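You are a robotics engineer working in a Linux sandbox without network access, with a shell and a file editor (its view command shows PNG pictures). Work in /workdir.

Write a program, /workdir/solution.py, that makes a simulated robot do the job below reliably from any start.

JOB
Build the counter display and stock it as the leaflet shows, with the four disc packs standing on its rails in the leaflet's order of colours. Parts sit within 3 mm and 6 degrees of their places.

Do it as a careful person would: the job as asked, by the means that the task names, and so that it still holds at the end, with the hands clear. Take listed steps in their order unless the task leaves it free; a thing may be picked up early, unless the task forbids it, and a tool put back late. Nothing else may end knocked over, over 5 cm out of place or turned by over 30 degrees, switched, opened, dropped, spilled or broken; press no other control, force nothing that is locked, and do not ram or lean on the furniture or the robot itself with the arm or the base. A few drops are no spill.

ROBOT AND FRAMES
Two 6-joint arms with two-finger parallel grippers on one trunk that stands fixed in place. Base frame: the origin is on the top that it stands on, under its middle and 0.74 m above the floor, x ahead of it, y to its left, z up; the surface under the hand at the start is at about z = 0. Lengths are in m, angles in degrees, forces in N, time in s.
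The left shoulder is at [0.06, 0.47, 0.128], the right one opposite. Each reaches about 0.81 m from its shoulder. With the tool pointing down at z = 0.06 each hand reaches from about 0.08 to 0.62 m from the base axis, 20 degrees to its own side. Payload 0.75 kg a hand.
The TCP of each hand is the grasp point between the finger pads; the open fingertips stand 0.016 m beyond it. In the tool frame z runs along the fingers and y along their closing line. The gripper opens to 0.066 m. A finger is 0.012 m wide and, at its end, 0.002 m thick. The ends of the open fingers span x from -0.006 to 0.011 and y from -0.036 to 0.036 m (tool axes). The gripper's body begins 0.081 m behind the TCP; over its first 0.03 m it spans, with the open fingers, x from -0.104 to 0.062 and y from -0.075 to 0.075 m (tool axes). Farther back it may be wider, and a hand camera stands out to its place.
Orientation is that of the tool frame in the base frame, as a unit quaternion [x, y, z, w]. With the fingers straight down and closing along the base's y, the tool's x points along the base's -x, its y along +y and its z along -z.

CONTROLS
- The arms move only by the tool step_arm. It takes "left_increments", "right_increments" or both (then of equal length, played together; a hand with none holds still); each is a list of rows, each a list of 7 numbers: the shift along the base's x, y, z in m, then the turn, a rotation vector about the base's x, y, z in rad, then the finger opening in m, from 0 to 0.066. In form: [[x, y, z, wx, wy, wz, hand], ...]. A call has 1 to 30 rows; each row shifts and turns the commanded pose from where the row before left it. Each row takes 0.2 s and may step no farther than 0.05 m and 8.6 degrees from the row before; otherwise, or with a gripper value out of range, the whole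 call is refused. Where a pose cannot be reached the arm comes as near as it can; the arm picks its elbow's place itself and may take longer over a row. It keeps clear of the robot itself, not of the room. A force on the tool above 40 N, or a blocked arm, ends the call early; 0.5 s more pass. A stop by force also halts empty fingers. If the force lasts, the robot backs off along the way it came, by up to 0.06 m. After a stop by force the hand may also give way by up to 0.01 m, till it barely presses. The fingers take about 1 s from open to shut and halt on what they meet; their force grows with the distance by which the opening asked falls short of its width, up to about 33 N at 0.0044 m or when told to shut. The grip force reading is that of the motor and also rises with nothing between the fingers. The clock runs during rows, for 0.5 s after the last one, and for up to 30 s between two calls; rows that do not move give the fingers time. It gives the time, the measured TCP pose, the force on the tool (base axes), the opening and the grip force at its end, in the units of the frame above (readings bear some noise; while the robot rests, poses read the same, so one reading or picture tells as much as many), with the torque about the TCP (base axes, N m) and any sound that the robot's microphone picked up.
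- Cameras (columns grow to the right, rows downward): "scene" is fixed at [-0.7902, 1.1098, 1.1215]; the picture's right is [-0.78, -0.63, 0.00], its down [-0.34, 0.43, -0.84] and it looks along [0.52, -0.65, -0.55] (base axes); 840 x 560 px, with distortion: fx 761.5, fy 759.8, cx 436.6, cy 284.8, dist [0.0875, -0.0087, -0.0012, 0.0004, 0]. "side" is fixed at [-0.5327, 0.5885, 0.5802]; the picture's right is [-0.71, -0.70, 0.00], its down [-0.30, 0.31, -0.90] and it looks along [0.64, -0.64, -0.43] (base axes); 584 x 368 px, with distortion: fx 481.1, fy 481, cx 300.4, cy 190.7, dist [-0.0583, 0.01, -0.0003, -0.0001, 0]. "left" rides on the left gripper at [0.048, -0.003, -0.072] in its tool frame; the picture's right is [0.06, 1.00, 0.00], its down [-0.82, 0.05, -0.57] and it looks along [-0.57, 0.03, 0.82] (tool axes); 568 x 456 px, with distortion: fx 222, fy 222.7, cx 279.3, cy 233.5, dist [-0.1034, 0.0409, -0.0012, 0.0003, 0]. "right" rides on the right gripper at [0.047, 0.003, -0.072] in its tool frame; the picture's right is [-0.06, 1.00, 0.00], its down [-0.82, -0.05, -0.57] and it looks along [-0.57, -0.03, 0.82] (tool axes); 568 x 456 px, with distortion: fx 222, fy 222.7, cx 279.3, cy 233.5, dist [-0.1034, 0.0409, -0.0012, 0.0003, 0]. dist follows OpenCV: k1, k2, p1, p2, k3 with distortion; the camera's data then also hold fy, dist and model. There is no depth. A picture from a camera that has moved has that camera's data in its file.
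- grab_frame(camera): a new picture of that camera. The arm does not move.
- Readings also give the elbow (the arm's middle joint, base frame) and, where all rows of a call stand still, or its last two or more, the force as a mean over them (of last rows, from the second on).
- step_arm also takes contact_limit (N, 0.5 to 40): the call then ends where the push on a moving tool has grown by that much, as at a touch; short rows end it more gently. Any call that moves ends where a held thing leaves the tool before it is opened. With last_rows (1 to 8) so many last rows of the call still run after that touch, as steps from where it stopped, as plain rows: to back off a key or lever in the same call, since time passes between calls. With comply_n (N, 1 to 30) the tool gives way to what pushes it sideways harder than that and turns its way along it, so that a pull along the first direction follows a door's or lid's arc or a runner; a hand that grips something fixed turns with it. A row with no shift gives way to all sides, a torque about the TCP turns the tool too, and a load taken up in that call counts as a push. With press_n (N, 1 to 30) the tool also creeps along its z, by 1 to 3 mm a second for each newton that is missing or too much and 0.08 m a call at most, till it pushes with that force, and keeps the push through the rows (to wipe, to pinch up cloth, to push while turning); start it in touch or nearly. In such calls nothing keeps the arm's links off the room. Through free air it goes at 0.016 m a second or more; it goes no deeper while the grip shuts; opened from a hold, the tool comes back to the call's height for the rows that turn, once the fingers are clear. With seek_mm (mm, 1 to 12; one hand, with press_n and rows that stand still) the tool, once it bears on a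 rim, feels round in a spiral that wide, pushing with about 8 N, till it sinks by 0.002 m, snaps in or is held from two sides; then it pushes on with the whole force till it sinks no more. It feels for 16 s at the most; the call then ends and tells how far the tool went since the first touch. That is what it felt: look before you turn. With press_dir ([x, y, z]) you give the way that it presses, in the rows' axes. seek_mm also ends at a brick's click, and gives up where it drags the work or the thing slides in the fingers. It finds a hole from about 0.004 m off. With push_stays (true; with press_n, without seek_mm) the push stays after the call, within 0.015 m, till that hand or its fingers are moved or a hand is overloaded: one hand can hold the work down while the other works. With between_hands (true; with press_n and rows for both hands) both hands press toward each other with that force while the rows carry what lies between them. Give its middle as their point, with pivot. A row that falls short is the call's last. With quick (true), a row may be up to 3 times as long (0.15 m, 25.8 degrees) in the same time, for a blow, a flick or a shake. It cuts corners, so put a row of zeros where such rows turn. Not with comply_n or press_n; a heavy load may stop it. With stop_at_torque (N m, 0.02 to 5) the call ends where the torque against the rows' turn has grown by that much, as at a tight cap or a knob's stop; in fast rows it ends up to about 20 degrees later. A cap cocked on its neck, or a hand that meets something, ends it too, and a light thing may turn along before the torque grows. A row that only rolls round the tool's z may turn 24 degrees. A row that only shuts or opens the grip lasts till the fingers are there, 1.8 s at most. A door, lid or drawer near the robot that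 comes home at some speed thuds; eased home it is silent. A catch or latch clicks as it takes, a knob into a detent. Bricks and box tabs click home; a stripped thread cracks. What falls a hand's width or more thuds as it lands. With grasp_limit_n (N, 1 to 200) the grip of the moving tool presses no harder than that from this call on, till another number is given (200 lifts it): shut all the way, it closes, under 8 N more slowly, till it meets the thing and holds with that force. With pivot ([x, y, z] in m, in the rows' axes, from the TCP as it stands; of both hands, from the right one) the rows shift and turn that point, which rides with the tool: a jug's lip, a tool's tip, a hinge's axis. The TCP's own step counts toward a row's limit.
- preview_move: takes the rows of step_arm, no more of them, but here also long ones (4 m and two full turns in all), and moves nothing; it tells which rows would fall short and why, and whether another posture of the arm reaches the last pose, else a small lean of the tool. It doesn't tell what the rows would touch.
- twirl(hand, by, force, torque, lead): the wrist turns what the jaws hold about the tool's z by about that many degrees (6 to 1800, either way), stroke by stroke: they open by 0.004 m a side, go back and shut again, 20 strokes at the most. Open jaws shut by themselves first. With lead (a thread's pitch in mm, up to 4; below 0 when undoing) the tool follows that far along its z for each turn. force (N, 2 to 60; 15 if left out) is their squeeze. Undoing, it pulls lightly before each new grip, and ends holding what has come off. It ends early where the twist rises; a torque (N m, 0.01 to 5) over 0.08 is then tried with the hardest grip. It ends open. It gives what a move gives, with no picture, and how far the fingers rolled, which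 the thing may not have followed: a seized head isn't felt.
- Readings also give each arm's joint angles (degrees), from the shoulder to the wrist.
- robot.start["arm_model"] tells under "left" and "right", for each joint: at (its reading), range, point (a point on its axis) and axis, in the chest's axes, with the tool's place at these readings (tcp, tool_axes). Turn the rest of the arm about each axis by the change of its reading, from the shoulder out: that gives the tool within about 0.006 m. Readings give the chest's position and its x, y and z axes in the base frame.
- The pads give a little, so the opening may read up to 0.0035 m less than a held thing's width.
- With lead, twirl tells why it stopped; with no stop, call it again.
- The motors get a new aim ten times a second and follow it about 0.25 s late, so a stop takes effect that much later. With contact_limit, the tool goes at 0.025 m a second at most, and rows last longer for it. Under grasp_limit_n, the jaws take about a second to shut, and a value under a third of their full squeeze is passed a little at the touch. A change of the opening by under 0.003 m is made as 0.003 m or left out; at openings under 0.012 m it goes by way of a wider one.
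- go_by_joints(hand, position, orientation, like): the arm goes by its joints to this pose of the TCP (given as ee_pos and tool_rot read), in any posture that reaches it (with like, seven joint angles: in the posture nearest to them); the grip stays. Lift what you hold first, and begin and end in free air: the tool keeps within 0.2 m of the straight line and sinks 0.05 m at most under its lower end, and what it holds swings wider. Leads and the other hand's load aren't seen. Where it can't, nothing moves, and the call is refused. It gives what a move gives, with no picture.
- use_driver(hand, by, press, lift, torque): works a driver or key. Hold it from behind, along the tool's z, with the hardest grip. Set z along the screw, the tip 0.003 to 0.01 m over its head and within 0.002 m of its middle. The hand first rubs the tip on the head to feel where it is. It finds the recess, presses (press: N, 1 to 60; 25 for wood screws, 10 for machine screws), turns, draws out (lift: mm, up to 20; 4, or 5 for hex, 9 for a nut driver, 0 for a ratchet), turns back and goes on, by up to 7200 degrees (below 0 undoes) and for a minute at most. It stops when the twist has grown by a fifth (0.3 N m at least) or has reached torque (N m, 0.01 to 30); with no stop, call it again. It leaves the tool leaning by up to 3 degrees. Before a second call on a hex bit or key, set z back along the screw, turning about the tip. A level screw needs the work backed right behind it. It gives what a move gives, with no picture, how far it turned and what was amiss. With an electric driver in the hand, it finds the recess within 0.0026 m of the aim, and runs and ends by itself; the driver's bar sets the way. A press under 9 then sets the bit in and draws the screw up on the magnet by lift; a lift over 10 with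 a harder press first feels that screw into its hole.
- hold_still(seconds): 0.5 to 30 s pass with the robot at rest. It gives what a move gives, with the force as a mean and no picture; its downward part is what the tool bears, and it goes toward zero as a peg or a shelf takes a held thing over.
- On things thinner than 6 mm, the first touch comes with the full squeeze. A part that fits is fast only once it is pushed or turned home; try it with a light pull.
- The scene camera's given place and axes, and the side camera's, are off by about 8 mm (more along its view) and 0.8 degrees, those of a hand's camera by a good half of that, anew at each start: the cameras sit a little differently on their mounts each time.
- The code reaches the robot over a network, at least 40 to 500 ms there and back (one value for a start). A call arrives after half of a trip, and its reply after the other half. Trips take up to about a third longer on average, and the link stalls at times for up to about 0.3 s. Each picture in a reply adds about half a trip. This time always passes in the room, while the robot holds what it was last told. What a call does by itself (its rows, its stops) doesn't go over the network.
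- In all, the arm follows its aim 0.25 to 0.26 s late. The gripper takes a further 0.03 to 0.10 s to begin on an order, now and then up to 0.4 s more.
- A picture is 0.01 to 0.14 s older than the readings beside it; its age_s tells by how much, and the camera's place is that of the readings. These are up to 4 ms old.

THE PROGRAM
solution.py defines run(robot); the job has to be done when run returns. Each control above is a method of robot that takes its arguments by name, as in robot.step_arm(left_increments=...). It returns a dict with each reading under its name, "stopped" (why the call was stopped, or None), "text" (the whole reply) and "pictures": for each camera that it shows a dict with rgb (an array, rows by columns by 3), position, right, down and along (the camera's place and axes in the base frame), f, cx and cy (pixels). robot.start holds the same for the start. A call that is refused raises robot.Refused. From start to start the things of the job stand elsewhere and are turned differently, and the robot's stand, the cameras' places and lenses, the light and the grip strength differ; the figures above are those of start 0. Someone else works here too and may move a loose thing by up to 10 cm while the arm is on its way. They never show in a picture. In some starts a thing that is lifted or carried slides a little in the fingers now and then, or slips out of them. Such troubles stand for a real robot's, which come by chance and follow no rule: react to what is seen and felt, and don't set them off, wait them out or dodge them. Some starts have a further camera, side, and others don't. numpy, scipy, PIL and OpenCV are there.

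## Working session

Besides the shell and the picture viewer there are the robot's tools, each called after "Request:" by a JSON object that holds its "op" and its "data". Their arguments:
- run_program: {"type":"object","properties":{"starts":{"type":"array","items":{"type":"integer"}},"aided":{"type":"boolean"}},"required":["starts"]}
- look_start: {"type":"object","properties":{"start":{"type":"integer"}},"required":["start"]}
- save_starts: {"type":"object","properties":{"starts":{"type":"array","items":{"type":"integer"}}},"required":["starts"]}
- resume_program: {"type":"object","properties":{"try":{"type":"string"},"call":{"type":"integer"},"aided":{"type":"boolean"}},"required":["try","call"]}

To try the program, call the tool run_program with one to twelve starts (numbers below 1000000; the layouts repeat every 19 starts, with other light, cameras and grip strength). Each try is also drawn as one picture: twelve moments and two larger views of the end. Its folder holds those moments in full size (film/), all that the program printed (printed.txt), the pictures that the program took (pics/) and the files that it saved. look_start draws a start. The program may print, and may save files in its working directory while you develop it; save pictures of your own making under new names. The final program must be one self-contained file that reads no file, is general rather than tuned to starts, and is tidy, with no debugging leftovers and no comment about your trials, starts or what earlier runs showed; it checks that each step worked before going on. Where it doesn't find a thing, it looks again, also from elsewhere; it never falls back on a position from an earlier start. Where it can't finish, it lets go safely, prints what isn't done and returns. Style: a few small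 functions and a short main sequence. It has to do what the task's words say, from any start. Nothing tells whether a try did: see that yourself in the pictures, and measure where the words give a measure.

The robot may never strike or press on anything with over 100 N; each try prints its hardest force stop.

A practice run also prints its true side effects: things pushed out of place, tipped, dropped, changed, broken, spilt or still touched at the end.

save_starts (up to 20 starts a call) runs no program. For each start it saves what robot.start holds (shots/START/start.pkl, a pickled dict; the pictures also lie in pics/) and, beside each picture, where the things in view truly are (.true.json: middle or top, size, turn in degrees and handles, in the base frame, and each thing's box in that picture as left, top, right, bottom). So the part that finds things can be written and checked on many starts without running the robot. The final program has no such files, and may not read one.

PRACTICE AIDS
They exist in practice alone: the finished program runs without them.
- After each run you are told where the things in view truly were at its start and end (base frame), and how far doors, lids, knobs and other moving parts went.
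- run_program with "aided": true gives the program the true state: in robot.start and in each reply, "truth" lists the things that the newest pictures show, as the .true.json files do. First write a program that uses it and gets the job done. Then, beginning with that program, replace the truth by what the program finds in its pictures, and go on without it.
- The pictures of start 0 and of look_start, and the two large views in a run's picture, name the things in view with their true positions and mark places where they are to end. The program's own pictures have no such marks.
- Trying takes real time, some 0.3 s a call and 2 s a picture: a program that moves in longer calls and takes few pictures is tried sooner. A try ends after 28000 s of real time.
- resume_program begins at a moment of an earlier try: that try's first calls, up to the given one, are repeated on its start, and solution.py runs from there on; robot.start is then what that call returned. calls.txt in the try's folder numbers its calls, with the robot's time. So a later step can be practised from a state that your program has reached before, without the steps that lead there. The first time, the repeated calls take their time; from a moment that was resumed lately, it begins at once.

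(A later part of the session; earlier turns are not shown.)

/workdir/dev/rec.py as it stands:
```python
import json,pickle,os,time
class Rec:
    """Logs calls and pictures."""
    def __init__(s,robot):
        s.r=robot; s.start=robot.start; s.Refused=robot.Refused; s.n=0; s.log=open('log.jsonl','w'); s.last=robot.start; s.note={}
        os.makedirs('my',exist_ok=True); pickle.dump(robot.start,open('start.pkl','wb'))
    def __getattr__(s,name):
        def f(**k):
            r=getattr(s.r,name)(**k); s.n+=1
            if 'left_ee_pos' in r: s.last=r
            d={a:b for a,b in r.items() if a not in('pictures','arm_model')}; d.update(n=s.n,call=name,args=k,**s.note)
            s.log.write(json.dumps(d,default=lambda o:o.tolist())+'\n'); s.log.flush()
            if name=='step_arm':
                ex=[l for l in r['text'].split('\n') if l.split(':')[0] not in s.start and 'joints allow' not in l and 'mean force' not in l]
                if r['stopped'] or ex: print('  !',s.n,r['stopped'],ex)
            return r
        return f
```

```bash
cd /workdir && tail -12 runs/036_start78/printed.txt; tail -12 runs/036_start79/printed.txt; awk '/^DROP 289/{f=1} f' runs/036_start78/debug.txt | grep -v "feel\|display\|CHECK" | cut -c1-130 | head -48; echo ...; tail -12 runs/036_start78/debug.txt;  tail -12 runs/036_start79/debug.txt
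```

```text
DROP 289 pack [0.404 0.015 0.167]
TROUBLE 291 5 the pack slipped out of the fingers
TROUBLE 331 5 the fingers missed the pack
TROUBLE 339 5 the pack is not where it was
TROUBLE 380 5 the fingers missed the pack
TROUBLE 390 5 the pack is not where it was
DROP 550 sign [0.205 0.158 0.161]
TROUBLE 552 8 the sign slipped out of the fingers
DROP 631 tag [0.295 0.21  0.136]
TROUBLE 633 9 the tag slipped out of the fingers
TROUBLE 665 9 the tag is not where it was
DROP 298 pack [ 0.309 -0.152  0.279]
TROUBLE 300 5 the pack slipped out of the fingers
TROUBLE 331 5 the pack is not where it was
DROP 289 pack [0.404 0.015 0.167]
  ! 290 None ['heard: thud']
Looking again, as the pack slipped out of the fingers.
TROUBLE 291 5 the pack slipped out of the fingers
   found pack white 0.84 0.71 [0.381 0.014 0.032]
pack  0.08 left 0.40 grip 3 right 0.72 grip 0 HANDOVER 16 4
   pick pack 0.9 [ 0.  -0.5 -0.5  0.2 -0.1  0.3]
   pick pack 0.9 [ 0.1 -0.5 -0.5  0.2 -0.1  0.4]
      shut [-6.6  3.7  1.2  0.1 -0.1 -1.1] 0.0
Looking again, as the fingers missed the pack.
TROUBLE 331 5 the fingers missed the pack
pack  0.06 left 0.34 grip 9 right 0.72 grip 0 HANDOVER 16 4
   pick pack 0.16 [ 0.  0.  0.  0.  0. -0.]
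Looking again, as the pack is not where it was.
TROUBLE 339 5 the pack is not where it was
   found pack white 0.82 0.5 [0.395 0.084 0.026]
pack  0.07 left 0.39 grip 9 right 0.72 grip 0 HANDOVER 8 4
   pick pack 0.95 [-1.3  0.3  0.2  0.   0.2  0. ]
   pick pack 0.96 [-1.3  0.3  0.2  0.   0.7  0.1]
      shut [-0.1  1.   2.7  0.   0.2  0.8] 0.0
Looking again, as the fingers missed the pack.
TROUBLE 380 5 the fingers missed the pack
pack  0.08 left 0.43 grip 9 right 0.72 grip 1 HANDOVER 10 4
   pick pack 0.11 [-0.  0.  0. -0. -0. -0.]
Looking again, as the pack is not where it was.
TROUBLE 390 5 the pack is not where it was
   found pack white 0.82 0.45 [0.386 0.127 0.034]
pack  0.42 left 0.56 grip 1 left 0.74 grip 1  2 4
   pick pack 0.86 [-0.  -0.1  1.1  0.  -0.7  1.6]
   pick pack 0.87 [-0.2 -0.1  1.3  0.  -0.2  1.6]
      shut [ 0.7  0.1  0.5 -0.2  0.4  0.4] 0.0185
      grip 1 0.86 [-0.  -0.2 -1.3  0.6  0.2  0.1]
      grip 1 0.84 [ 0.1  0.1  0.1  0.3 -0.1  0. ]
   set pack [ 0.4 -0.5  0.3  0.3 -0.2 -0.2] 0.7
   inspected pack 0.83 [ -0.2   0.    0.3   0.2   0.8 179.9] 0.3
pack  0.74 right 1.00 grip 0 right 0.74 grip 0  12 4
   pick pack 0.97 [ 0.7 -0.2  0.9  0.   0.1  0.1]
   pick pack 0.97 [ 0.6 -0.2  1.1  0.2  0.3  0.1]
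      shut [-1.   0.8  2.1 -0.  -0.2 -0.5] 0.0185
      grip 1 0.76 [ 0.2 -0.3 -1.1 -0.5 -0.3 -0.7]
      grip 1 0.78 [ 0.1 -0.3  0.2 -0.9 -0.2  0.1]
   set pack [ 0.9 -0.2  0.1 -0.6 -0.4 -0.1] 1.1
   inspected pack 0.87 [  -0.1    0.1    0.1    0.4   15.1 -179.3] 0.3
pack  0.74 right 1.00 grip 0 right 0.74 grip 0  16 4
   pick pack 0.93 [-0.1 -0.1 -0.1  0.   0.1  0.2]
   pick pack 0.93 [-0.1 -0.1 -0.2  0.2  0.2  0.2]
      shut [-1.1 -0.1  0.5  0.   0.1 -0.1] 0.0185
      grip 1 0.83 [-0.1 -2.7 -7.7 -2.6 -0.4 -0.6]
...
    r=_align(pictures,things,cov,others,tries)

  File "/workdir/dev/main.py", line 365, in align
    J = np.vstack([term[3] for term in terms]) @ root
        ~~~~~~~~~^^^^^^^^^^^^^^^^^^^^^^^^^^^^^

    return _nx.concatenate(arrs, 0, dtype=dtype, casting=casting)
           ~~~~~~~~~~~~~~~^^^^^^^^^^^^^^^^^^^^^^^^^^^^^^^^^^^^^^^

ValueError: need at least one array to concatenate

    r=_align(pictures,things,cov,others,tries)

  File "/workdir/dev/main.py", line 365, in align
    J = np.vstack([term[3] for term in terms]) @ root
        ~~~~~~~~~^^^^^^^^^^^^^^^^^^^^^^^^^^^^^

    return _nx.concatenate(arrs, 0, dtype=dtype, casting=casting)
           ~~~~~~~~~~~~~~~^^^^^^^^^^^^^^^^^^^^^^^^^^^^^^^^^^^^^^^

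ValueError: need at least one array to concatenate
```

```bash
cd /workdir && awk '/^DROP 631/{f=1} f' runs/036_start78/debug.txt | grep -v "feel\|display\|CHECK" | cut -c1-130 | head -12;  awk '/^DROP 298/{f=1} f' runs/036_start79/debug.txt | grep -v "feel\|display\|CHECK" | cut -c1-130 | head -12; for r in 77 80; do grep -A3 "^TROUBLE" runs/036_start$r/debug.txt | cut -c1-100; done; ls runs/036_start78/my | tail -4;  ls runs/036_start78/my | grep pack | tr '\n' ' '
```

```text
DROP 631 tag [0.295 0.21  0.136]
  ! 632 None ['heard: thud']
Looking again, as the tag slipped out of the fingers.
TROUBLE 633 9 the tag slipped out of the fingers
   found tag beech 0.67 0.25 [0.677 0.51  0.007]
tag   0.04 left 0.18 grip 42 right 1.00 grip 48 HANDOVER 1 16
   pick tag 0.09 [ 0.  0. -0. -0.  0. -0.]
Looking again, as the tag is not where it was.
TROUBLE 665 9 the tag is not where it was
Traceback (most recent call last):

  File "<frozen runpy>", line 203, in _run_module_as_main
DROP 298 pack [ 0.309 -0.152  0.279]
  ! 299 None ['heard: thud']
  ! 300 None ['heard: thud']
Looking again, as the pack slipped out of the fingers.
TROUBLE 300 5 the pack slipped out of the fingers
   found pack white 0.94 0.31 [ 0.709 -0.202  0.077]
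pack  0.08 right 0.42 grip 4 left 0.74 grip 1 HANDOVER 4 4
   pick pack 0.14 [ 0. -0.  0. -0. -0.  0.]
Looking again, as the pack is not where it was.
TROUBLE 331 5 the pack is not where it was
Traceback (most recent call last):

TROUBLE 273 5 the pack slipped out of the fingers
   found pack white 0.88 0.58 [ 0.445 -0.253  0.017]
pack  0.12 right 0.56 grip 12 left 0.74 grip 0 HANDOVER 16 4
   pick pack 0.93 [-0.2  0.3 -0.3  0.2  0.1 -0. ]
--
TROUBLE 418 8 the sign slipped out of the fingers
   found sign maroon 0.86 0.53 [0.202 0.227 0.011]
sign  0.13 left 0.49 grip 133 right 0.94 grip 2 HANDOVER 26 58
   pick sign 0.92 [-0.5  0.7 -0.3  0.1 -0.1  0.2]
--
TROUBLE 513 9 the tag slipped out of the fingers
   found tag beech 0.79 0.55 [0.22  0.112 0.001]
tag   0.09 left 0.41 grip 123 right 1.00 grip 91 HANDOVER 3 13
   pick tag 0.9 [-0.1  0.5  0.4 -0.2  0.5  0.2]
TROUBLE 296 5 the pack slipped out of the fingers
   found pack white 0.86 0.65 [0.259 0.132 0.01 ]
pack  0.10 left 0.56 grip 2 right 0.60 grip 1 HANDOVER 24 4
   pick pack 0.96 [-0.1  0.2  0.   0.2 -0.2  0.1]
--
TROUBLE 468 8 the sign slipped out of the fingers
   found sign maroon 0.73 0.42 [0.349 0.234 0.05 ]
sign  0.76 left 0.87 grip 8 left 0.87 grip 8  60 42
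   pick sign 0.8 [ 1.6 -0.   0.1 -0.  -0.  -0. ]
--
TROUBLE 553 9 the tag slipped out of the fingers
   found tag beech 0.81 0.55 [0.199 0.134 0.001]
tag   0.08 left 0.52 grip 63 right 0.66 grip 7 HANDOVER 22 13
   pick tag 0.9 [ 0.5  0.7  0.2 -0.2 -0.  -0. ]
090_sign.jpg
091_rack.jpg
092_tag.jpg
093_tag.jpg
041_pack.jpg 042_pack.jpg 044_pack.jpg 046_pack.jpg 048_pack.jpg 049_pack.jpg 050_pack.jpg 051_pack.jpg 052_pack.jpg 053_pack.jpg 054_pack.jpg 055_pack.jpg 056_pack.jpg 057_pack.jpg 058_pack.jpg 060_pack.jpg 062_pack.jpg 064_pack.jpg 065_pack.jpg 066_pack.jpg 068_pack.jpg 070_pack.jpg 072_pack.jpg 073_pack.jpg 074_pack.jpg 076_pack.jpg 078_pack.jpg 080_pack.jpg 
```

```bash
cd /workdir && python - <<'E'
import glob,re,numpy as np
for f in sorted(glob.glob('runs/02[0-9]_*/debug.txt')+glob.glob('runs/03[1-46]_*/debug.txt')):
    out=[]; name=None
    for l in open(f):
        m=re.match(r'(side|rail|pack|sign|tag) +\d',l)
        if m: name=m[1]
        m=re.match(r'\s+grip \d+ [\d.]+ \[(.*)\]',l)
        if m:
            v=np.array(m[1].split(),float)
            if np.linalg.norm(v[:3])>3.5: out.append(f'{name}{v[:3].tolist()}')
        if 'slipped' in l and 'TROUBLE' in l: out.append('OUT:'+name)
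        if 'not where' in l and 'TROUBLE' in l: out.append('MOVED:'+l.split('the ')[1].split(' is')[0])
    print(f[5:16],*out)
E
```

```text
020_start44 side[0.0, -2.6, -5.2] sign[-0.8, 0.4, -4.8] tag[1.3, 0.1, -8.2] tag[-0.3, -6.5, 2.4] tag[-0.9, -4.7, -0.3]
020_start50 side[0.1, 0.4, -5.5]
020_start52 side[-1.1, 1.0, -3.5] side[-0.3, 2.5, -2.6] rail[-0.5, -0.5, -3.8] tag[2.0, -4.4, -1.7] tag[-1.5, 2.8, 3.2]
020_start57 MOVED:base
021_start52
022_start52
023_start44 tag[2.1, -0.2, -8.2]
024_start40
025_start42 tag[-4.2, -0.8, -4.0]
026_start45 side[2.3, 0.6, -3.5] rail[-4.5, -1.0, -0.3] pack[-2.9, 1.1, 2.0] pack[-2.8, 1.8, -3.2] tag[-2.0, 0.9, -2.8]
026_start57 rail[-0.9, 0.7, -3.5] pack[0.4, -0.3, -3.5]
027_start46 MOVED:base rail[-1.0, 0.6, -8.4] MOVED:base MOVED:base MOVED:base MOVED:base
027_start47 side[-3.1, -0.2, 1.8] side[3.7, 5.6, -0.1] MOVED:base MOVED:base MOVED:base rail[-2.0, 0.4, 3.2] MOVED:base MOVED:base
027_start48 side[0.1, -1.4, -3.3] side[3.5, 0.9, 2.3] MOVED:base MOVED:base MOVED:base MOVED:base MOVED:base
027_start49 side[-2.3, 3.1, 1.0] MOVED:base MOVED:base MOVED:base MOVED:base MOVED:base
027_start51 side[0.8, 1.2, -7.3] side[-0.3, 0.4, 3.6] MOVED:base MOVED:base MOVED:base MOVED:base
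027_start53 side[3.2, 0.6, 2.7] MOVED:base MOVED:base MOVED:base MOVED:base MOVED:base
028_start46 side[0.2, -0.8, -8.8] pack[0.1, 0.1, -7.2]
028_start47 tag[-0.1, -11.0, 2.6]
028_start48 sign[-0.7, 0.5, -3.7] tag[-3.6, -0.2, 0.6]
028_start49 side[-0.9, -1.1, -3.9] pack[0.1, -1.0, -5.5] pack[-0.2, -1.1, -4.8] sign[0.2, -0.8, -7.2]
028_start51 tag[-1.4, 1.1, -7.2]
028_start53
029_start46
031_start58 pack[0.1, -0.7, -5.6] tag[-2.1, -0.5, -4.2]
031_start59
031_start60 pack[-0.3, 3.0, -6.4] pack[-0.3, 2.1, -3.9]
031_start61
031_start62
031_start63 sign[-5.0, -0.3, -5.0]
032_start64 pack[0.6, -0.3, -9.5] sign[3.3, -0.3, 2.7]
032_start65
032_start66 pack[0.5, -0.4, -4.7] sign[-1.3, 0.6, -4.7] sign[-1.2, 0.1, 4.3]
032_start67 side[0.1, -2.8, -6.8] pack[0.0, -2.3, -5.9] pack[-0.2, -3.7, -6.7] tag[-0.4, -0.2, -6.1] tag[-3.4, 0.5, 2.4]
032_start68
032_start69
032_start70
033_start71
033_start72 pack[-0.6, 0.3, -5.2]
033_start73 pack[-0.0, -0.4, -8.0] sign[3.3, -1.2, -6.8]
033_start74
033_start75
033_start76
033_start83 side[1.1, 5.1, -5.0] pack[0.9, -1.3, -3.9] pack[-0.4, 0.6, -5.8] sign[-0.9, 0.3, -9.4] sign[5.7, -0.4, 3.6] sign[-1.3, 1.2, -3.4] tag[0.5, 0.2, -6.1]
034_start76
036_start77 OUT:pack OUT:sign OUT:tag
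036_start78 OUT:pack MOVED:pack MOVED:pack pack[-0.1, -2.7, -7.7] OUT:sign OUT:tag MOVED:tag
036_start79 OUT:pack MOVED:pack
036_start80 OUT:pack OUT:sign OUT:tag
```

```bash
cd /workdir && ls && wc -l src/*.py dev/main.py && cat solution.py && cat dev/build.sh && cat dev/runner.py
```

```text
dev
pics
runs
shots
solution.py
src
start0
v
   173 src/a_geom.py
    52 src/b_parts.py
   160 src/c_vision.py
    55 src/d_kin.py
   195 src/e_arm.py
    46 src/f_calib.py
   165 src/g_find.py
   175 src/h_plan.py
   204 src/i_bench.py
   215 src/j_handle.py
   219 src/k_job.py
  1659 dev/main.py
  3318 total
import sys; sys.path.insert(0,'/workdir/dev')
from runner import *
def run(robot):
    droppy({5,8,9},int(robot.start['left_ee_pos'][0]*1e4)); whole(robot,limit=9)
#!/bin/sh
cat /workdir/src/[a-z]_*.py > /workdir/dev/main.py
"""Dev harness: logging, overlays, checkpoints."""
import sys,os,pickle,time,traceback; sys.path.insert(0,'/workdir/dev')
import main as M
from main import *
from rec import Rec
import sv
np.set_printoptions(suppress=True,linewidth=200)
S1=spread(1,1,1,1,1,1)
NAMED={id(v):k for k,v in vars(M).items() if isinstance(v,(Shape,Thing))}
for sh,gs in GRIPS.items():
    for i,g in enumerate(gs): NAMED[id(g)]=(NAMED[id(sh)],i)
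class Pk(pickle.Pickler):
    def persistent_id(s,o): return 'robot' if isinstance(o,Rec) else NAMED.get(id(o))
def save(robot,state,tag=''):
    Pk(open(f'ck_{robot.n}.pkl','wb')).dump(state); print('CHECKPOINT',robot.n,tag)
def restore(robot,path):
    class Un(pickle.Unpickler):
        def persistent_load(s,k): return robot if k=='robot' else getattr(M,k) if isinstance(k,str) else GRIPS[getattr(M,k[0])][k[1]]
    return Un(open(path,'rb')).load()
COUNT=[0]; _align=M.align; ON=[True]
def align_hook(pictures,things,cov,others=(),tries=60):
    r=_align(pictures,things,cov,others,tries)
    if ON[0] and len(pictures)<=2 and tries==60:
        th=[Thing(t.name,t.shape,r[0]@t.pose) for t in things]; COUNT[0]+=1
        os.makedirs('my',exist_ok=True)
        sv.sheet([sv.draw(p,th,others,s=1.5) for p in pictures],len(pictures),f'my/{COUNT[0]:03d}_{things[0].name}.jpg',labels=[f'{COUNT[0]} {things[0].name} {r[1]:.2f}'])
    return r
M.align=align_hook

def resume(robot,run,call):
    """Restores the checkpoint of a try; numbers calls on from there."""
    robot=Rec(robot); robot.n=call
    return robot,restore(robot,f'/workdir/runs/{run}/ck_{call}.pkl')
import builtins
_print=builtins.print
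def quiet():
    """Sends prints to debug.txt; say() prints to both."""
    f=open('debug.txt','w')
    def p(*a,**k): _print(*a,file=f,flush=True)
    builtins.print=p
def say(*a):
    if builtins.print is not _print: builtins.print(*a)
    _print(*a)

def hooks(robot,limit=4):
    """Checkpoints after each fit and before each recovery."""
    fit0,rec0=M.fit,M.recover; n=[0]
    def fit1(bench,step):
        fit0(bench,step); save(robot,bench,f'fit {bench.steps.index(step)}')
    def rec1(bench,trouble):
        save(robot,(bench,getattr(trouble,'thing',None)),'trouble'); n[0]+=1
        say('TROUBLE',robot.n,[bool(s.part) for s in bench.steps].index(False) if not all(s.part for s in bench.steps) else 'end',trouble)
        if n[0]>limit: raise SystemExit
        rec0(bench,trouble)
    M.fit,M.recover=fit1,rec1
def whole(robot,limit=4):
    robot=Rec(robot); t0=time.process_time(); quiet(); hooks(robot,limit)
    bench=Bench(robot); bench.steps=leaflet_steps(bench,take_stock(bench)); save(robot,bench,'stock')
    go_on(bench)
def go_on(bench):
    try: M.persevere(bench); say('DONE',round(time.process_time()))
    except (Trouble,SystemExit) as e: say('GAVE UP',e)
def carry_on(robot,run,call,limit=4):
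    robot,state=resume(robot,run,call); quiet(); hooks(robot,limit)
    if isinstance(state,tuple):
        state,thing=state
        try: M.recover(state,Missing(thing) if thing else Trouble('resumed'))
        except Trouble as e: say('recover failed',e)
    go_on(state)

def droppy(steps,seed=0):
    """Practice only: opens the fingers part way through the first carry of these steps."""
    rng=np.random.default_rng(seed); todo=set(steps); travel0=Bench.travel
    def travel(bench,arm,joints):
        i=[bool(s.part) for s in bench.steps].index(False) if bench.steps and not all(s.part for s in bench.steps) else -1
        if arm.load and i in todo:
            todo.discard(i); things=bench.around(arm); load=carry(inv(arm.grip),arm.load.shape.points[::4])
            path=arm.route(arm.joints,joints,lambda q: arm.clearance(q,arm.opening,things,load))
            f=rng.uniform(0.05,0.6); k=int(np.argmax([np.abs(b-a).max() for a,b in zip(path,path[1:])])) if len(path)>1 else 0
            arm.follow(path[:k+1]+[path[k]+f*(path[min(k+1,len(path)-1)]-path[k])],0.6)
            say('DROP',arm.robot.n,arm.load.name,arm.load.middle.round(3))
            with contextlib.suppress(Trouble): arm.grasp(arm.chosen.width+0.01)
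            arm.grasp(0.0)
        travel0(bench,arm,joints)
    Bench.travel=travel
```

```bash
cd /workdir && cat src/a_geom.py src/b_parts.py src/c_vision.py
```

```text
"""Builds the counter display and stocks it with the four disc packs."""
import collections
import contextlib
import functools
import itertools
import math

import cv2
import numpy as np
from numpy.linalg import inv, norm
from scipy.optimize import least_squares
from scipy.spatial import ConvexHull
from scipy.spatial.transform import Rotation

MM = 0.001
DEG = math.pi / 180
RANDOM = np.random.default_rng(0)


class Trouble(Exception):
    """A step did not work."""


class Missing(Trouble):
    def __init__(self, thing):
        super().__init__(f"the {thing.name} is not where it was")
        self.thing = thing


# ---------------------------------------------------------------- poses

def pose(rotation=np.eye(3), place=(0, 0, 0)):
    T = np.eye(4)
    T[:3, :3], T[:3, 3] = rotation, place
    return T


def shift(x=0, y=0, z=0):
    """A shift in millimetres."""
    return pose(place=np.array([x, y, z]) * MM)


def turn(axis, degrees):
    i, j = {"x": (1, 2), "y": (2, 0), "z": (0, 1)}[axis]
    T = np.eye(4)
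    T[i, i] = T[j, j] = math.cos(degrees * DEG)
    T[j, i] = math.sin(degrees * DEG)
    T[i, j] = -T[j, i]
    return T


def carry(T, points):
    return points @ T[:3, :3].T + T[:3, 3]


def nudge(v):
    """The pose of a shift and a rotation vector."""
    return pose(Rotation.from_rotvec(v[3:]).as_matrix(), v[:3])


def offset(T):
    return np.r_[T[:3, 3], Rotation.from_matrix(T[:3, :3]).as_rotvec()]


def spread(*sizes):
    """Uncertainties along and about x, y and z, given in millimetres and degrees."""
    return np.array(sizes) * ([MM] * 3 + [DEG] * 3)


def unit(v):
    return v / np.maximum(norm(v, axis=-1, keepdims=True), 1e-12)


def heading(T):
    return math.atan2(T[1, 0], T[0, 0]) / DEG


# ---------------------------------------------------------------- shapes

class Prism:
    """An anticlockwise outline with clockwise holes (mm), drawn out along the third of `axes`."""

    def __init__(self, axes, low, high, *loops):
        self.axes = ["xyz".index(a) for a in axes]
        self.low, self.high = low * MM, high * MM
        self.loops = [np.array(loop, float) * MM for loop in loops]
        self.a = np.vstack(self.loops)
        self.b = np.vstack([np.roll(loop, -1, 0) for loop in self.loops])

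    def edges(self):
        """Each edge's ends, the normals of its two faces, and whether it only parts facets of a curve."""
        back = np.argsort(self.axes)
        for loop in self.loops:
            ahead = np.roll(loop, -1, 0)
            normals = np.c_[unit(ahead - loop)[:, ::-1] * [1, -1], np.zeros(len(loop))]
            for a, b, n, before in zip(loop, ahead, normals, np.roll(normals, 1, 0)):
                for z, up in ((self.low, -1.0), (self.high, 1.0)):
                    yield np.array([[*a, z], [*b, z], n, [0, 0, up]])[:, back], False
                yield np.array([[*a, self.low], [*a, self.high], n, before])[:, back], n @ before > 0.85

    def inside(self, flat):
        x, y = flat[:, :1], flat[:, 1:2]
        (ax, ay), (bx, by) = self.a.T, self.b.T
        crossed = ((ay > y) != (by > y)) & (x < ax + (y - ay) * (bx - ax) / (by - ay + 1e-15))
        return crossed.sum(1) % 2 == 1

    def hides(self, points, eye):
        """Whether the line of sight to each point passes through the prism."""
        p, d = points[:, self.axes], (eye - points)[:, self.axes] + 1e-12
        box = np.array([[*self.a.min(0), self.low], [*self.a.max(0), self.high]])
        t = (box[:, None] - p) / d
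        t0, t1 = np.maximum(t.min(0).max(1), 0), np.minimum(t.max(0).min(1), 1)
        hidden = t0 < t1
        start = (p + t0[:, None] * d)[hidden, :2] + 1e-7 * unit(d[hidden, :2])
        run = ((t1 - t0)[:, None] * d)[hidden, None, :2]
        side, to = self.b - self.a, self.a - start[:, None]
        cross = lambda u, v: u[..., 0] * v[..., 1] - u[..., 1] * v[..., 0]
        det = cross(run, side) + 1e-18
        along, across = cross(to, side) / det, cross(to, run) / det
        cut = ((along > 0) & (along < 1) & (across >= 0) & (across <= 1)).any(1)
        hidden[hidden] = cut | self.inside(start)
        return hidden

    def distance(self, points):
        p = points[:, self.axes]
        side, to = self.b - self.a, p[:, None, :2] - self.a
        t = np.clip((to * side).sum(2) / (side * side).sum(1), 0, 1)
        flat = norm(to - t[..., None] * side, axis=2).min(1) * np.where(self.inside(p), -1, 1)
        deep = np.maximum(self.low - p[:, 2], p[:, 2] - self.high)
        return np.hypot(np.maximum(flat, 0), np.maximum(deep, 0)) + np.minimum(np.maximum(flat, deep), 0)


class Shape:
    """Prisms of one colour, with points spaced along their edges."""

    def __init__(self, colour, *prisms, step=2.0):
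        self.colour, self.prisms = colour, prisms
        rows = []
        for prism in prisms:
            for (a, b, n1, n2), curved in prism.edges():
                count = max(1, round(norm(b - a) / (step * MM)))
                rows += [[*(a + (b - a) * (i + 0.5) / count), *unit(b - a), *n1, *n2, curved] for i in range(count)]
        rows = np.array(rows)
        rows = rows[self.distance(rows[:, :3] + 0.2 * MM * (rows[:, 6:9] + rows[:, 9:12])) > 0]
        self.points, self.along, self.n1, self.n2 = np.split(rows[:, :12], 4, 1)
        self.curved = rows[:, 12] > 0
        corners = np.array([edge[0] for prism in prisms for edge, _ in prism.edges()])
        self.low, self.high = corners.min(0), corners.max(0)

    def distance(self, points):
        return np.min([prism.distance(points) for prism in self.prisms], 0)

    def hides(self, points, eye):
        return np.any([prism.hides(points, eye) for prism in self.prisms], 0)


def box(x0, x1, y0, y1):
    return [(x0, y0), (x1, y0), (x1, y1), (x0, y1)]


def arc(x, y, radius, start=0, end=360, step=15):
    return [(x + radius * math.cos(a * DEG), y + radius * math.sin(a * DEG)) for a in np.arange(start, end, step)]


def notch(middle, width, top, bottom):
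    """A notch with a flared mouth in an upper edge that runs from right to left."""
    right = [(width / 2 + 1.5, top), (width / 2, top - 3), (width / 2, bottom)]
    return [(middle + x, y) for x, y in right] + [(middle - x, y) for x, y in right[::-1]]


def hole(x, y, width, length):
    return box(x - width / 2, x + width / 2, y - length / 2, y + length / 2)[::-1]


def slab(axes, low, high, x0, x1, y0, y1, *holes):
    return Prism(axes, low, high, box(x0, x1, y0, y1), *holes)


def mirrored(half):
    """A symmetrical outline from its right half, given from the bottom up."""
    return half + [(-x, y) for x, y in half[::-1]]


# Parts have x along the display's length, y toward its back and z up. The base and the rack have
# their origin on their top, and the sides and the tag have theirs where the tab begins.
BASE = Shape("walnut", Prism(
    "xyz", -22, 0,
    arc(112, 62, 8, 0, 91, 22.5) + arc(-112, 62, 8, 90, 181, 22.5)
    + arc(-112, -67, 8, 180, 271, 22.5) + arc(112, -67, 8, 270, 361, 22.5),
    hole(-97, 0, 9.6, 60.6), hole(97, 0, 9.6, 60.6), hole(0, -61.7, 16.6, 4.6)), step=3)
SIDE = Shape("beech", Prism(
    "yzx", -4.5, 4.5,
    [(-55, 0), (-30, 0), (-30, -12), (-28, -15), (28, -15), (30, -12), (30, 0), (65, 0), (65, 108), (61, 112)]
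    + notch(50, 4.6, 112, 92) + [(39, 112), (35, 108), (35, 39), (28, 32)]
    + notch(14, 10.6, 32, 15) + notch(-34, 10.6, 32, 15) + [(-49, 32), (-55, 26)]))
RAIL = Shape("beech", Prism("yzx", -110, 110, arc(0, 0, 5, step=20)),
             *[Prism("yzx", 41.5 * i - 6.5, 41.5 * i + 6.5, arc(0, 0, 9, step=20)) for i in range(-2, 3)])
DISC = Shape(None, Prism("yzx", -10, 10, arc(0, 0, 35, step=7.5)))
SIGN = Shape("maroon", Prism("xzy", -2, 2, mirrored(
    [(97 - x, 14 - z) for x, z in notch(0, 9.8, 14, 0)] + [(112.5, 0), (115, 2.5), (115, 57.5), (112.5, 60)])))
TAG = Shape("beech", Prism("xzy", -2, 2, mirrored([(6.5, -15), (8, -12), (8, 0), (22, 0), (22, 24), (20, 26)])), step=1)
RACK = Shape("beech", slab("xyz", -20, 0, -75, 75, -45, 45, hole(-55, 0, 10, 61), hole(0, 0, 10, 61),
                           hole(52, 0, 17, 5)), step=3)
SIGN_REST = Shape("beech", slab("xyz", 0, 16, -60, 60, -25, 25), step=3)
RAIL_REST = Shape("walnut", slab("xyz", 0, 5, -96, 96, -7, 7), *[
    Prism("yzx", x - 4, x + 4, mirrored([(45, 0), (45, 22), (32, 22), (32, 14), (20, 14), (20, 22)]))
    for x in (-100, 100)], step=3)
PACK_REST = Shape("beech", Prism("yzx", -105, 105, mirrored([(34, 0), (34, 13), (23, 13), (23, 4)])), step=4)
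LEAFLET = Shape("white", slab("xzy", 0, 2, -210, 210, 0, 297), step=6)
STRIPES = 151.5 + 15.6 * (np.arange(4) - 1.5)
PLAN = Shape("walnut", slab("xzy", -0.4, -0.3, 106.5, 196.5, 37.5, 92, *[hole(x, 62, 7.5, 26) for x in STRIPES]))
TENT = Shape("white", Prism("yzx", -210, 210, [(3, 0), (195, 0), (147, 259)]), step=50)
MAST = Shape(None, Prism("xyz", 0, 110, arc(0, 0, 53, step=30)),
             Prism("xzy", -30, 30, [(-30, 110), (30, 110), (-20, 480), (80, 560), (80, 750), (-110, 750)]), step=50)
STAND = Shape(None, Prism("xyz", 0, 18, arc(0, 0, 110, 22.5, 380, 45)), Prism("xyz", 18, 165, arc(0, 0, 72, step=30)),
              slab("xyz", 0, 50, -190, 0, -60, 60), step=50)
WALL = Shape(None, slab("xyz", 0, 800, 720, 800, -900, 900), step=500)
LIMB = Shape(None, slab("xyz", -20, 320, -30, 30, -30, 30), step=100)
UPPER_LIMB = Shape(None, slab("xyz", 0, 330, -75, 25, -45, 45), step=100)
PALM = Shape(None, slab("xyz", -102, -74, -34, 16, -76, 76), slab("xyz", -96, -69, 28, 62, -12, 12),
             slab("xyz", -138, -88, -110, -45, -26, 26), slab("xyz", -215, -102, -40, 28, -30, 30), step=14)
FINGER = Shape(None, *[Prism("yzx", x0, x1, outline) for x0, x1, outline in (
    (-2, 11, [(0, 17), (0.5, 5), (6.5, 5), (2, 17)]), (-9, 14, [(0.5, 5), (2, -12), (14, -12), (6.5, 5)]),
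    (-20, 20, [(2, -12), (5, -34), (25, -34), (14, -12)]),
    (-30, 26, [(5, -34), (7, -74), (28, -74), (28, -44), (25, -34)]))], step=8)

# ---------------------------------------------------------------- pictures

class Thing:
    def __init__(self, name, shape, place, colour=None, carrier=None):
        self.name, self.shape, self.pose = name, shape, place
        self.colour, self.carrier = colour or shape.colour, carrier

    @property
    def middle(self):
        return carry(self.pose, (self.shape.low + self.shape.high) / 2)


@functools.lru_cache
def finger_hulls(millimetres):
    """The planes that bound convex pieces of the two fingers at an opening, in the tool frame."""
    pieces = ([(11.5, -1, 17), (0.5, -1, 16), (11.5, 4, 17), (0.5, 4, 16), (23, 5, -40), (23, 24, -40),
               (-28, 6, -48), (-28, 24, -48)],
              [(x, y, z) for x, z in ((22, -39), (28, -46), (28, -56), (20, -64), (-28, -46), (-24, -64))
               for y in (5.5, 36)],
              [(x, y, z) for x in (-22, 21) for y in (5.5, 36) for z in (-60, -81)])
    return [ConvexHull((np.array(piece) + [0, millimetres / 2, 0]) * [MM, side * MM, MM]).equations
            for piece in pieces for side in (-1, 1)]


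class View:
    """What a hand's camera can see at given joint readings."""

    def __init__(self, arm, joints, opening):
        self.arm, self.joints, self.fingers = arm, joints, finger_hulls(round(opening / MM))
        self.focal, self.centre, self.size, self.lens = arm.optics
        self.place()

    def place(self):
        self.tool = self.arm.model.tool(self.joints)
        self.camera = self.tool @ self.arm.model.mount

    def project(self, points):
        p = carry(inv(self.camera), points)
        x, y = np.moveaxis(p[..., :2] / np.maximum(p[..., 2:], 1e-3), -1, 0).clip(-3, 3)
        k1, k2, p1, p2, _ = self.lens
        r = x * x + y * y
        gain = 1 + k1 * r + k2 * r * r
        bent = np.stack([x * gain + 2 * p1 * x * y + p2 * (r + 2 * x * x),
                         y * gain + 2 * p2 * x * y + p1 * (r + 2 * y * y)], -1)
        return bent * self.focal + self.centre

    def shows(self, points, things=()):
        """Whether points are in the picture, and hidden neither by the fingers nor by these things."""
        eye, pixels = self.camera[:3, 3], self.project(points)
        seen = ((pixels > 3) & (pixels < self.size - 4)).all(1) & ((points - eye) @ self.camera[:3, 2] > 0.01)
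        for planes in self.fingers:
            rate = (points - eye) @ self.tool[:3, :3] @ planes[:, :3].T
            t = -(planes[:, :3] @ self.arm.model.mount[:3, 3] + planes[:, 3]) / (rate + 1e-15)
            seen &= np.where(rate < 0, t, 0).max(1).clip(0) > np.where(rate >= 0, t, 1).min(1).clip(None, 1)
        for thing in things:
            back = inv(thing.pose)
            if thing.shape is PALM and norm(thing.pose[:3, 3] - self.tool[:3, 3]) < 0.002:
                continue
            start, ends = carry(back, eye), carry(back, points[seen])
            if len(ends) and (np.minimum(start, ends.min(0)) < thing.shape.high).all() \
                    and (np.maximum(start, ends.max(0)) > thing.shape.low).all():
                seen[seen] = ~thing.shape.hides(ends, start)
        return seen

    def silhouette(self, thing):
        points = carry(thing.pose, thing.shape.points)
        points, covered = points[carry(inv(self.camera), points)[:, 2] > 0.01], np.zeros(self.size[::-1], np.uint8)
        if len(points):
            cv2.fillConvexPoly(covered, cv2.convexHull(self.project(points).round().astype(np.int32)), 1)
        return cv2.dilate(covered, np.ones((5, 5))) > 0

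    def outline(self, things, others=()):
        """The edge points of these things that the picture shows, and their edges' directions."""
        rows = []
        for thing in things:
            shape = thing.shape
            sight = unit(carry(inv(thing.pose), self.camera[:3, 3]) - shape.points)
            f1, f2 = (sight * shape.n1).sum(1), (sight * shape.n2).sum(1)
            keep = ((f1 * f2 < 0) | (np.minimum(f1, f2) > 0.12) & ~shape.curved)
            keep &= np.abs((sight * shape.along).sum(1)) < 0.95
            lifted = shape.points + 0.3 * MM * unit(shape.n1 + shape.n2)
            keep[keep] = self.shows(carry(thing.pose, lifted[keep]), [*things, *others])
            rows.append(np.c_[carry(thing.pose, shape.points[keep]), shape.along[keep] @ thing.pose[:3, :3].T])
        return np.split(np.vstack(rows), 2, 1)


class Picture(View):
    def __init__(self, arm, joints, opening, rgb):
        super().__init__(arm, joints, opening)
        self.rgb = rgb.astype(np.float32)

    def sample(self, pixels):
        return cv2.remap(self.rgb, pixels.astype(np.float32), None, cv2.INTER_CUBIC, borderMode=cv2.BORDER_REPLICATE)

    def edges(self, pixels, normals, reach, count=6):
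        """Offsets and strengths of the likeliest edges along each normal."""
        steps = np.arange(-reach - 2, reach + 2.01, 0.5)
        line = pixels[:, None] + steps[:, None] * normals[:, None]
        aside = normals[:, None, ::-1] * [1, -1]
        profile = np.mean([self.sample(line + k * aside) for k in (-1.6, -0.8, 0, 0.8, 1.6)], 0)
        change = profile[:, 3:] - profile[:, :-3]
        grey = change.mean(2, keepdims=True)
        slope = norm(grey + 2 * (change - grey), axis=2)
        left, middle, right = slope[:, :-2], slope[:, 1:-1], slope[:, 2:]
        where = steps[2:-3] + 0.25 + 0.25 * (left - right) / np.minimum(left - 2 * middle + right, -1e-6)
        sharp = np.maximum(middle - cv2.blur(slope, (13, 1))[:, 1:-1] * 0.8, 0) * (middle >= np.maximum(left, right))
        strength = sharp ** 2 / (sharp ** 2 + 30)
        best = np.argsort(-strength, 1)[:, :count]
        return np.take_along_axis(where, best, 1), np.take_along_axis(strength, best, 1)


def doubt(frame, sizes):
    """The covariance of a small motion about the base's origin, from uncertainties in some frame."""
    R, p = frame[:3, :3], frame[:3, 3]
    lever = np.block([[R, np.cross(p, R.T).T], [np.zeros((3, 3)), R]]) * sizes
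    return lever @ lever.T


def edge_terms(picture, things, others, most):
    """Edge points in a picture: their pixels, their normals, and how a small motion moves them along these."""
    points, along = picture.outline(things, others)
    pick = RANDOM.permutation(len(points))[:most]
    points, along = points[pick], along[pick]
    pixels = picture.project(points)
    rates = np.stack([picture.project(points + 1e-5 * e) - pixels for e in np.eye(3)], 2) / 1e-5
    normals = unit(np.einsum("nij,nj->ni", rates, along))[:, ::-1] * [1, -1]
    pull = np.einsum("ni,nij->nj", normals, rates)
    return pixels, normals, np.c_[pull, np.cross(points, pull)]


def align(pictures, things, covariance, others=(), tries=60):
    """The rigid motion that lays these things' edges on those in the pictures, their match, and its covariance."""
    values, vectors = np.linalg.eigh(covariance)
    root = vectors * np.sqrt(values.clip(1e-14))
    state, motion, match, sure = np.zeros(6), np.eye(4), 0.0, covariance
    for scatter, starts, most in ((1.0, tries, 300), (0.3, tries // 2, 450), (0.0, 1, 1500), (0.0, 1, 1500)):
        moved = [Thing(t.name, t.shape, motion @ t.pose) for t in things]
        terms = [(p, *edge_terms(p, moved, others, most // len(pictures))) for p in pictures]
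        J = np.vstack([term[3] for term in terms]) @ root
        if len(J) < 12:
            return motion, 0.0, covariance
        reach = min(3 + 2.5 * scatter * np.percentile(norm(J, axis=1), 90), 60)
        where, strength = np.hstack([p.edges(pixels, normals, reach) for p, pixels, normals, _ in terms if len(pixels)])
        steps = scatter * RANDOM.normal(size=(starts, 6)) * np.linspace(0, 1.5, starts)[:, None] ** 0.5
        share = min(1.0, 60 * len(pictures) / len(J))
        for width in np.geomspace(max(reach / 8, 1.0), 1.0 if scatter else 0.6, 8):
            miss = where - (steps @ J.T)[..., None]
            near = strength * np.exp(-0.5 * (miss / width) ** 2)
            near *= share / (near.sum(2, keepdims=True) + 0.2) / width ** 2
            normal = (J.T * near.sum(2)[:, None]) @ J + np.eye(6)
            steps += np.linalg.solve(normal, ((near * miss).sum(2) @ J - steps - state)[..., None])[..., 0]
        miss = where - (steps @ J.T)[..., None]
        matches = (strength * np.exp(-0.5 * (miss / (1.2 if scatter else 0.8)) ** 2)).max(2).mean(1)
        best = np.argmax(matches - 0.003 * ((steps + state) ** 2).sum(1))
        state, match, sure = state + steps[best], matches[best], root @ inv(normal[best]) @ root.T
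        step, middle = root @ steps[best], moved[0].middle
        motion = pose(place=middle + step[:3] + np.cross(step[3:], middle)) @ nudge(np.r_[0, 0, 0, step[3:]]) \
            @ pose(place=-middle) @ motion
    return motion, match, sure
```

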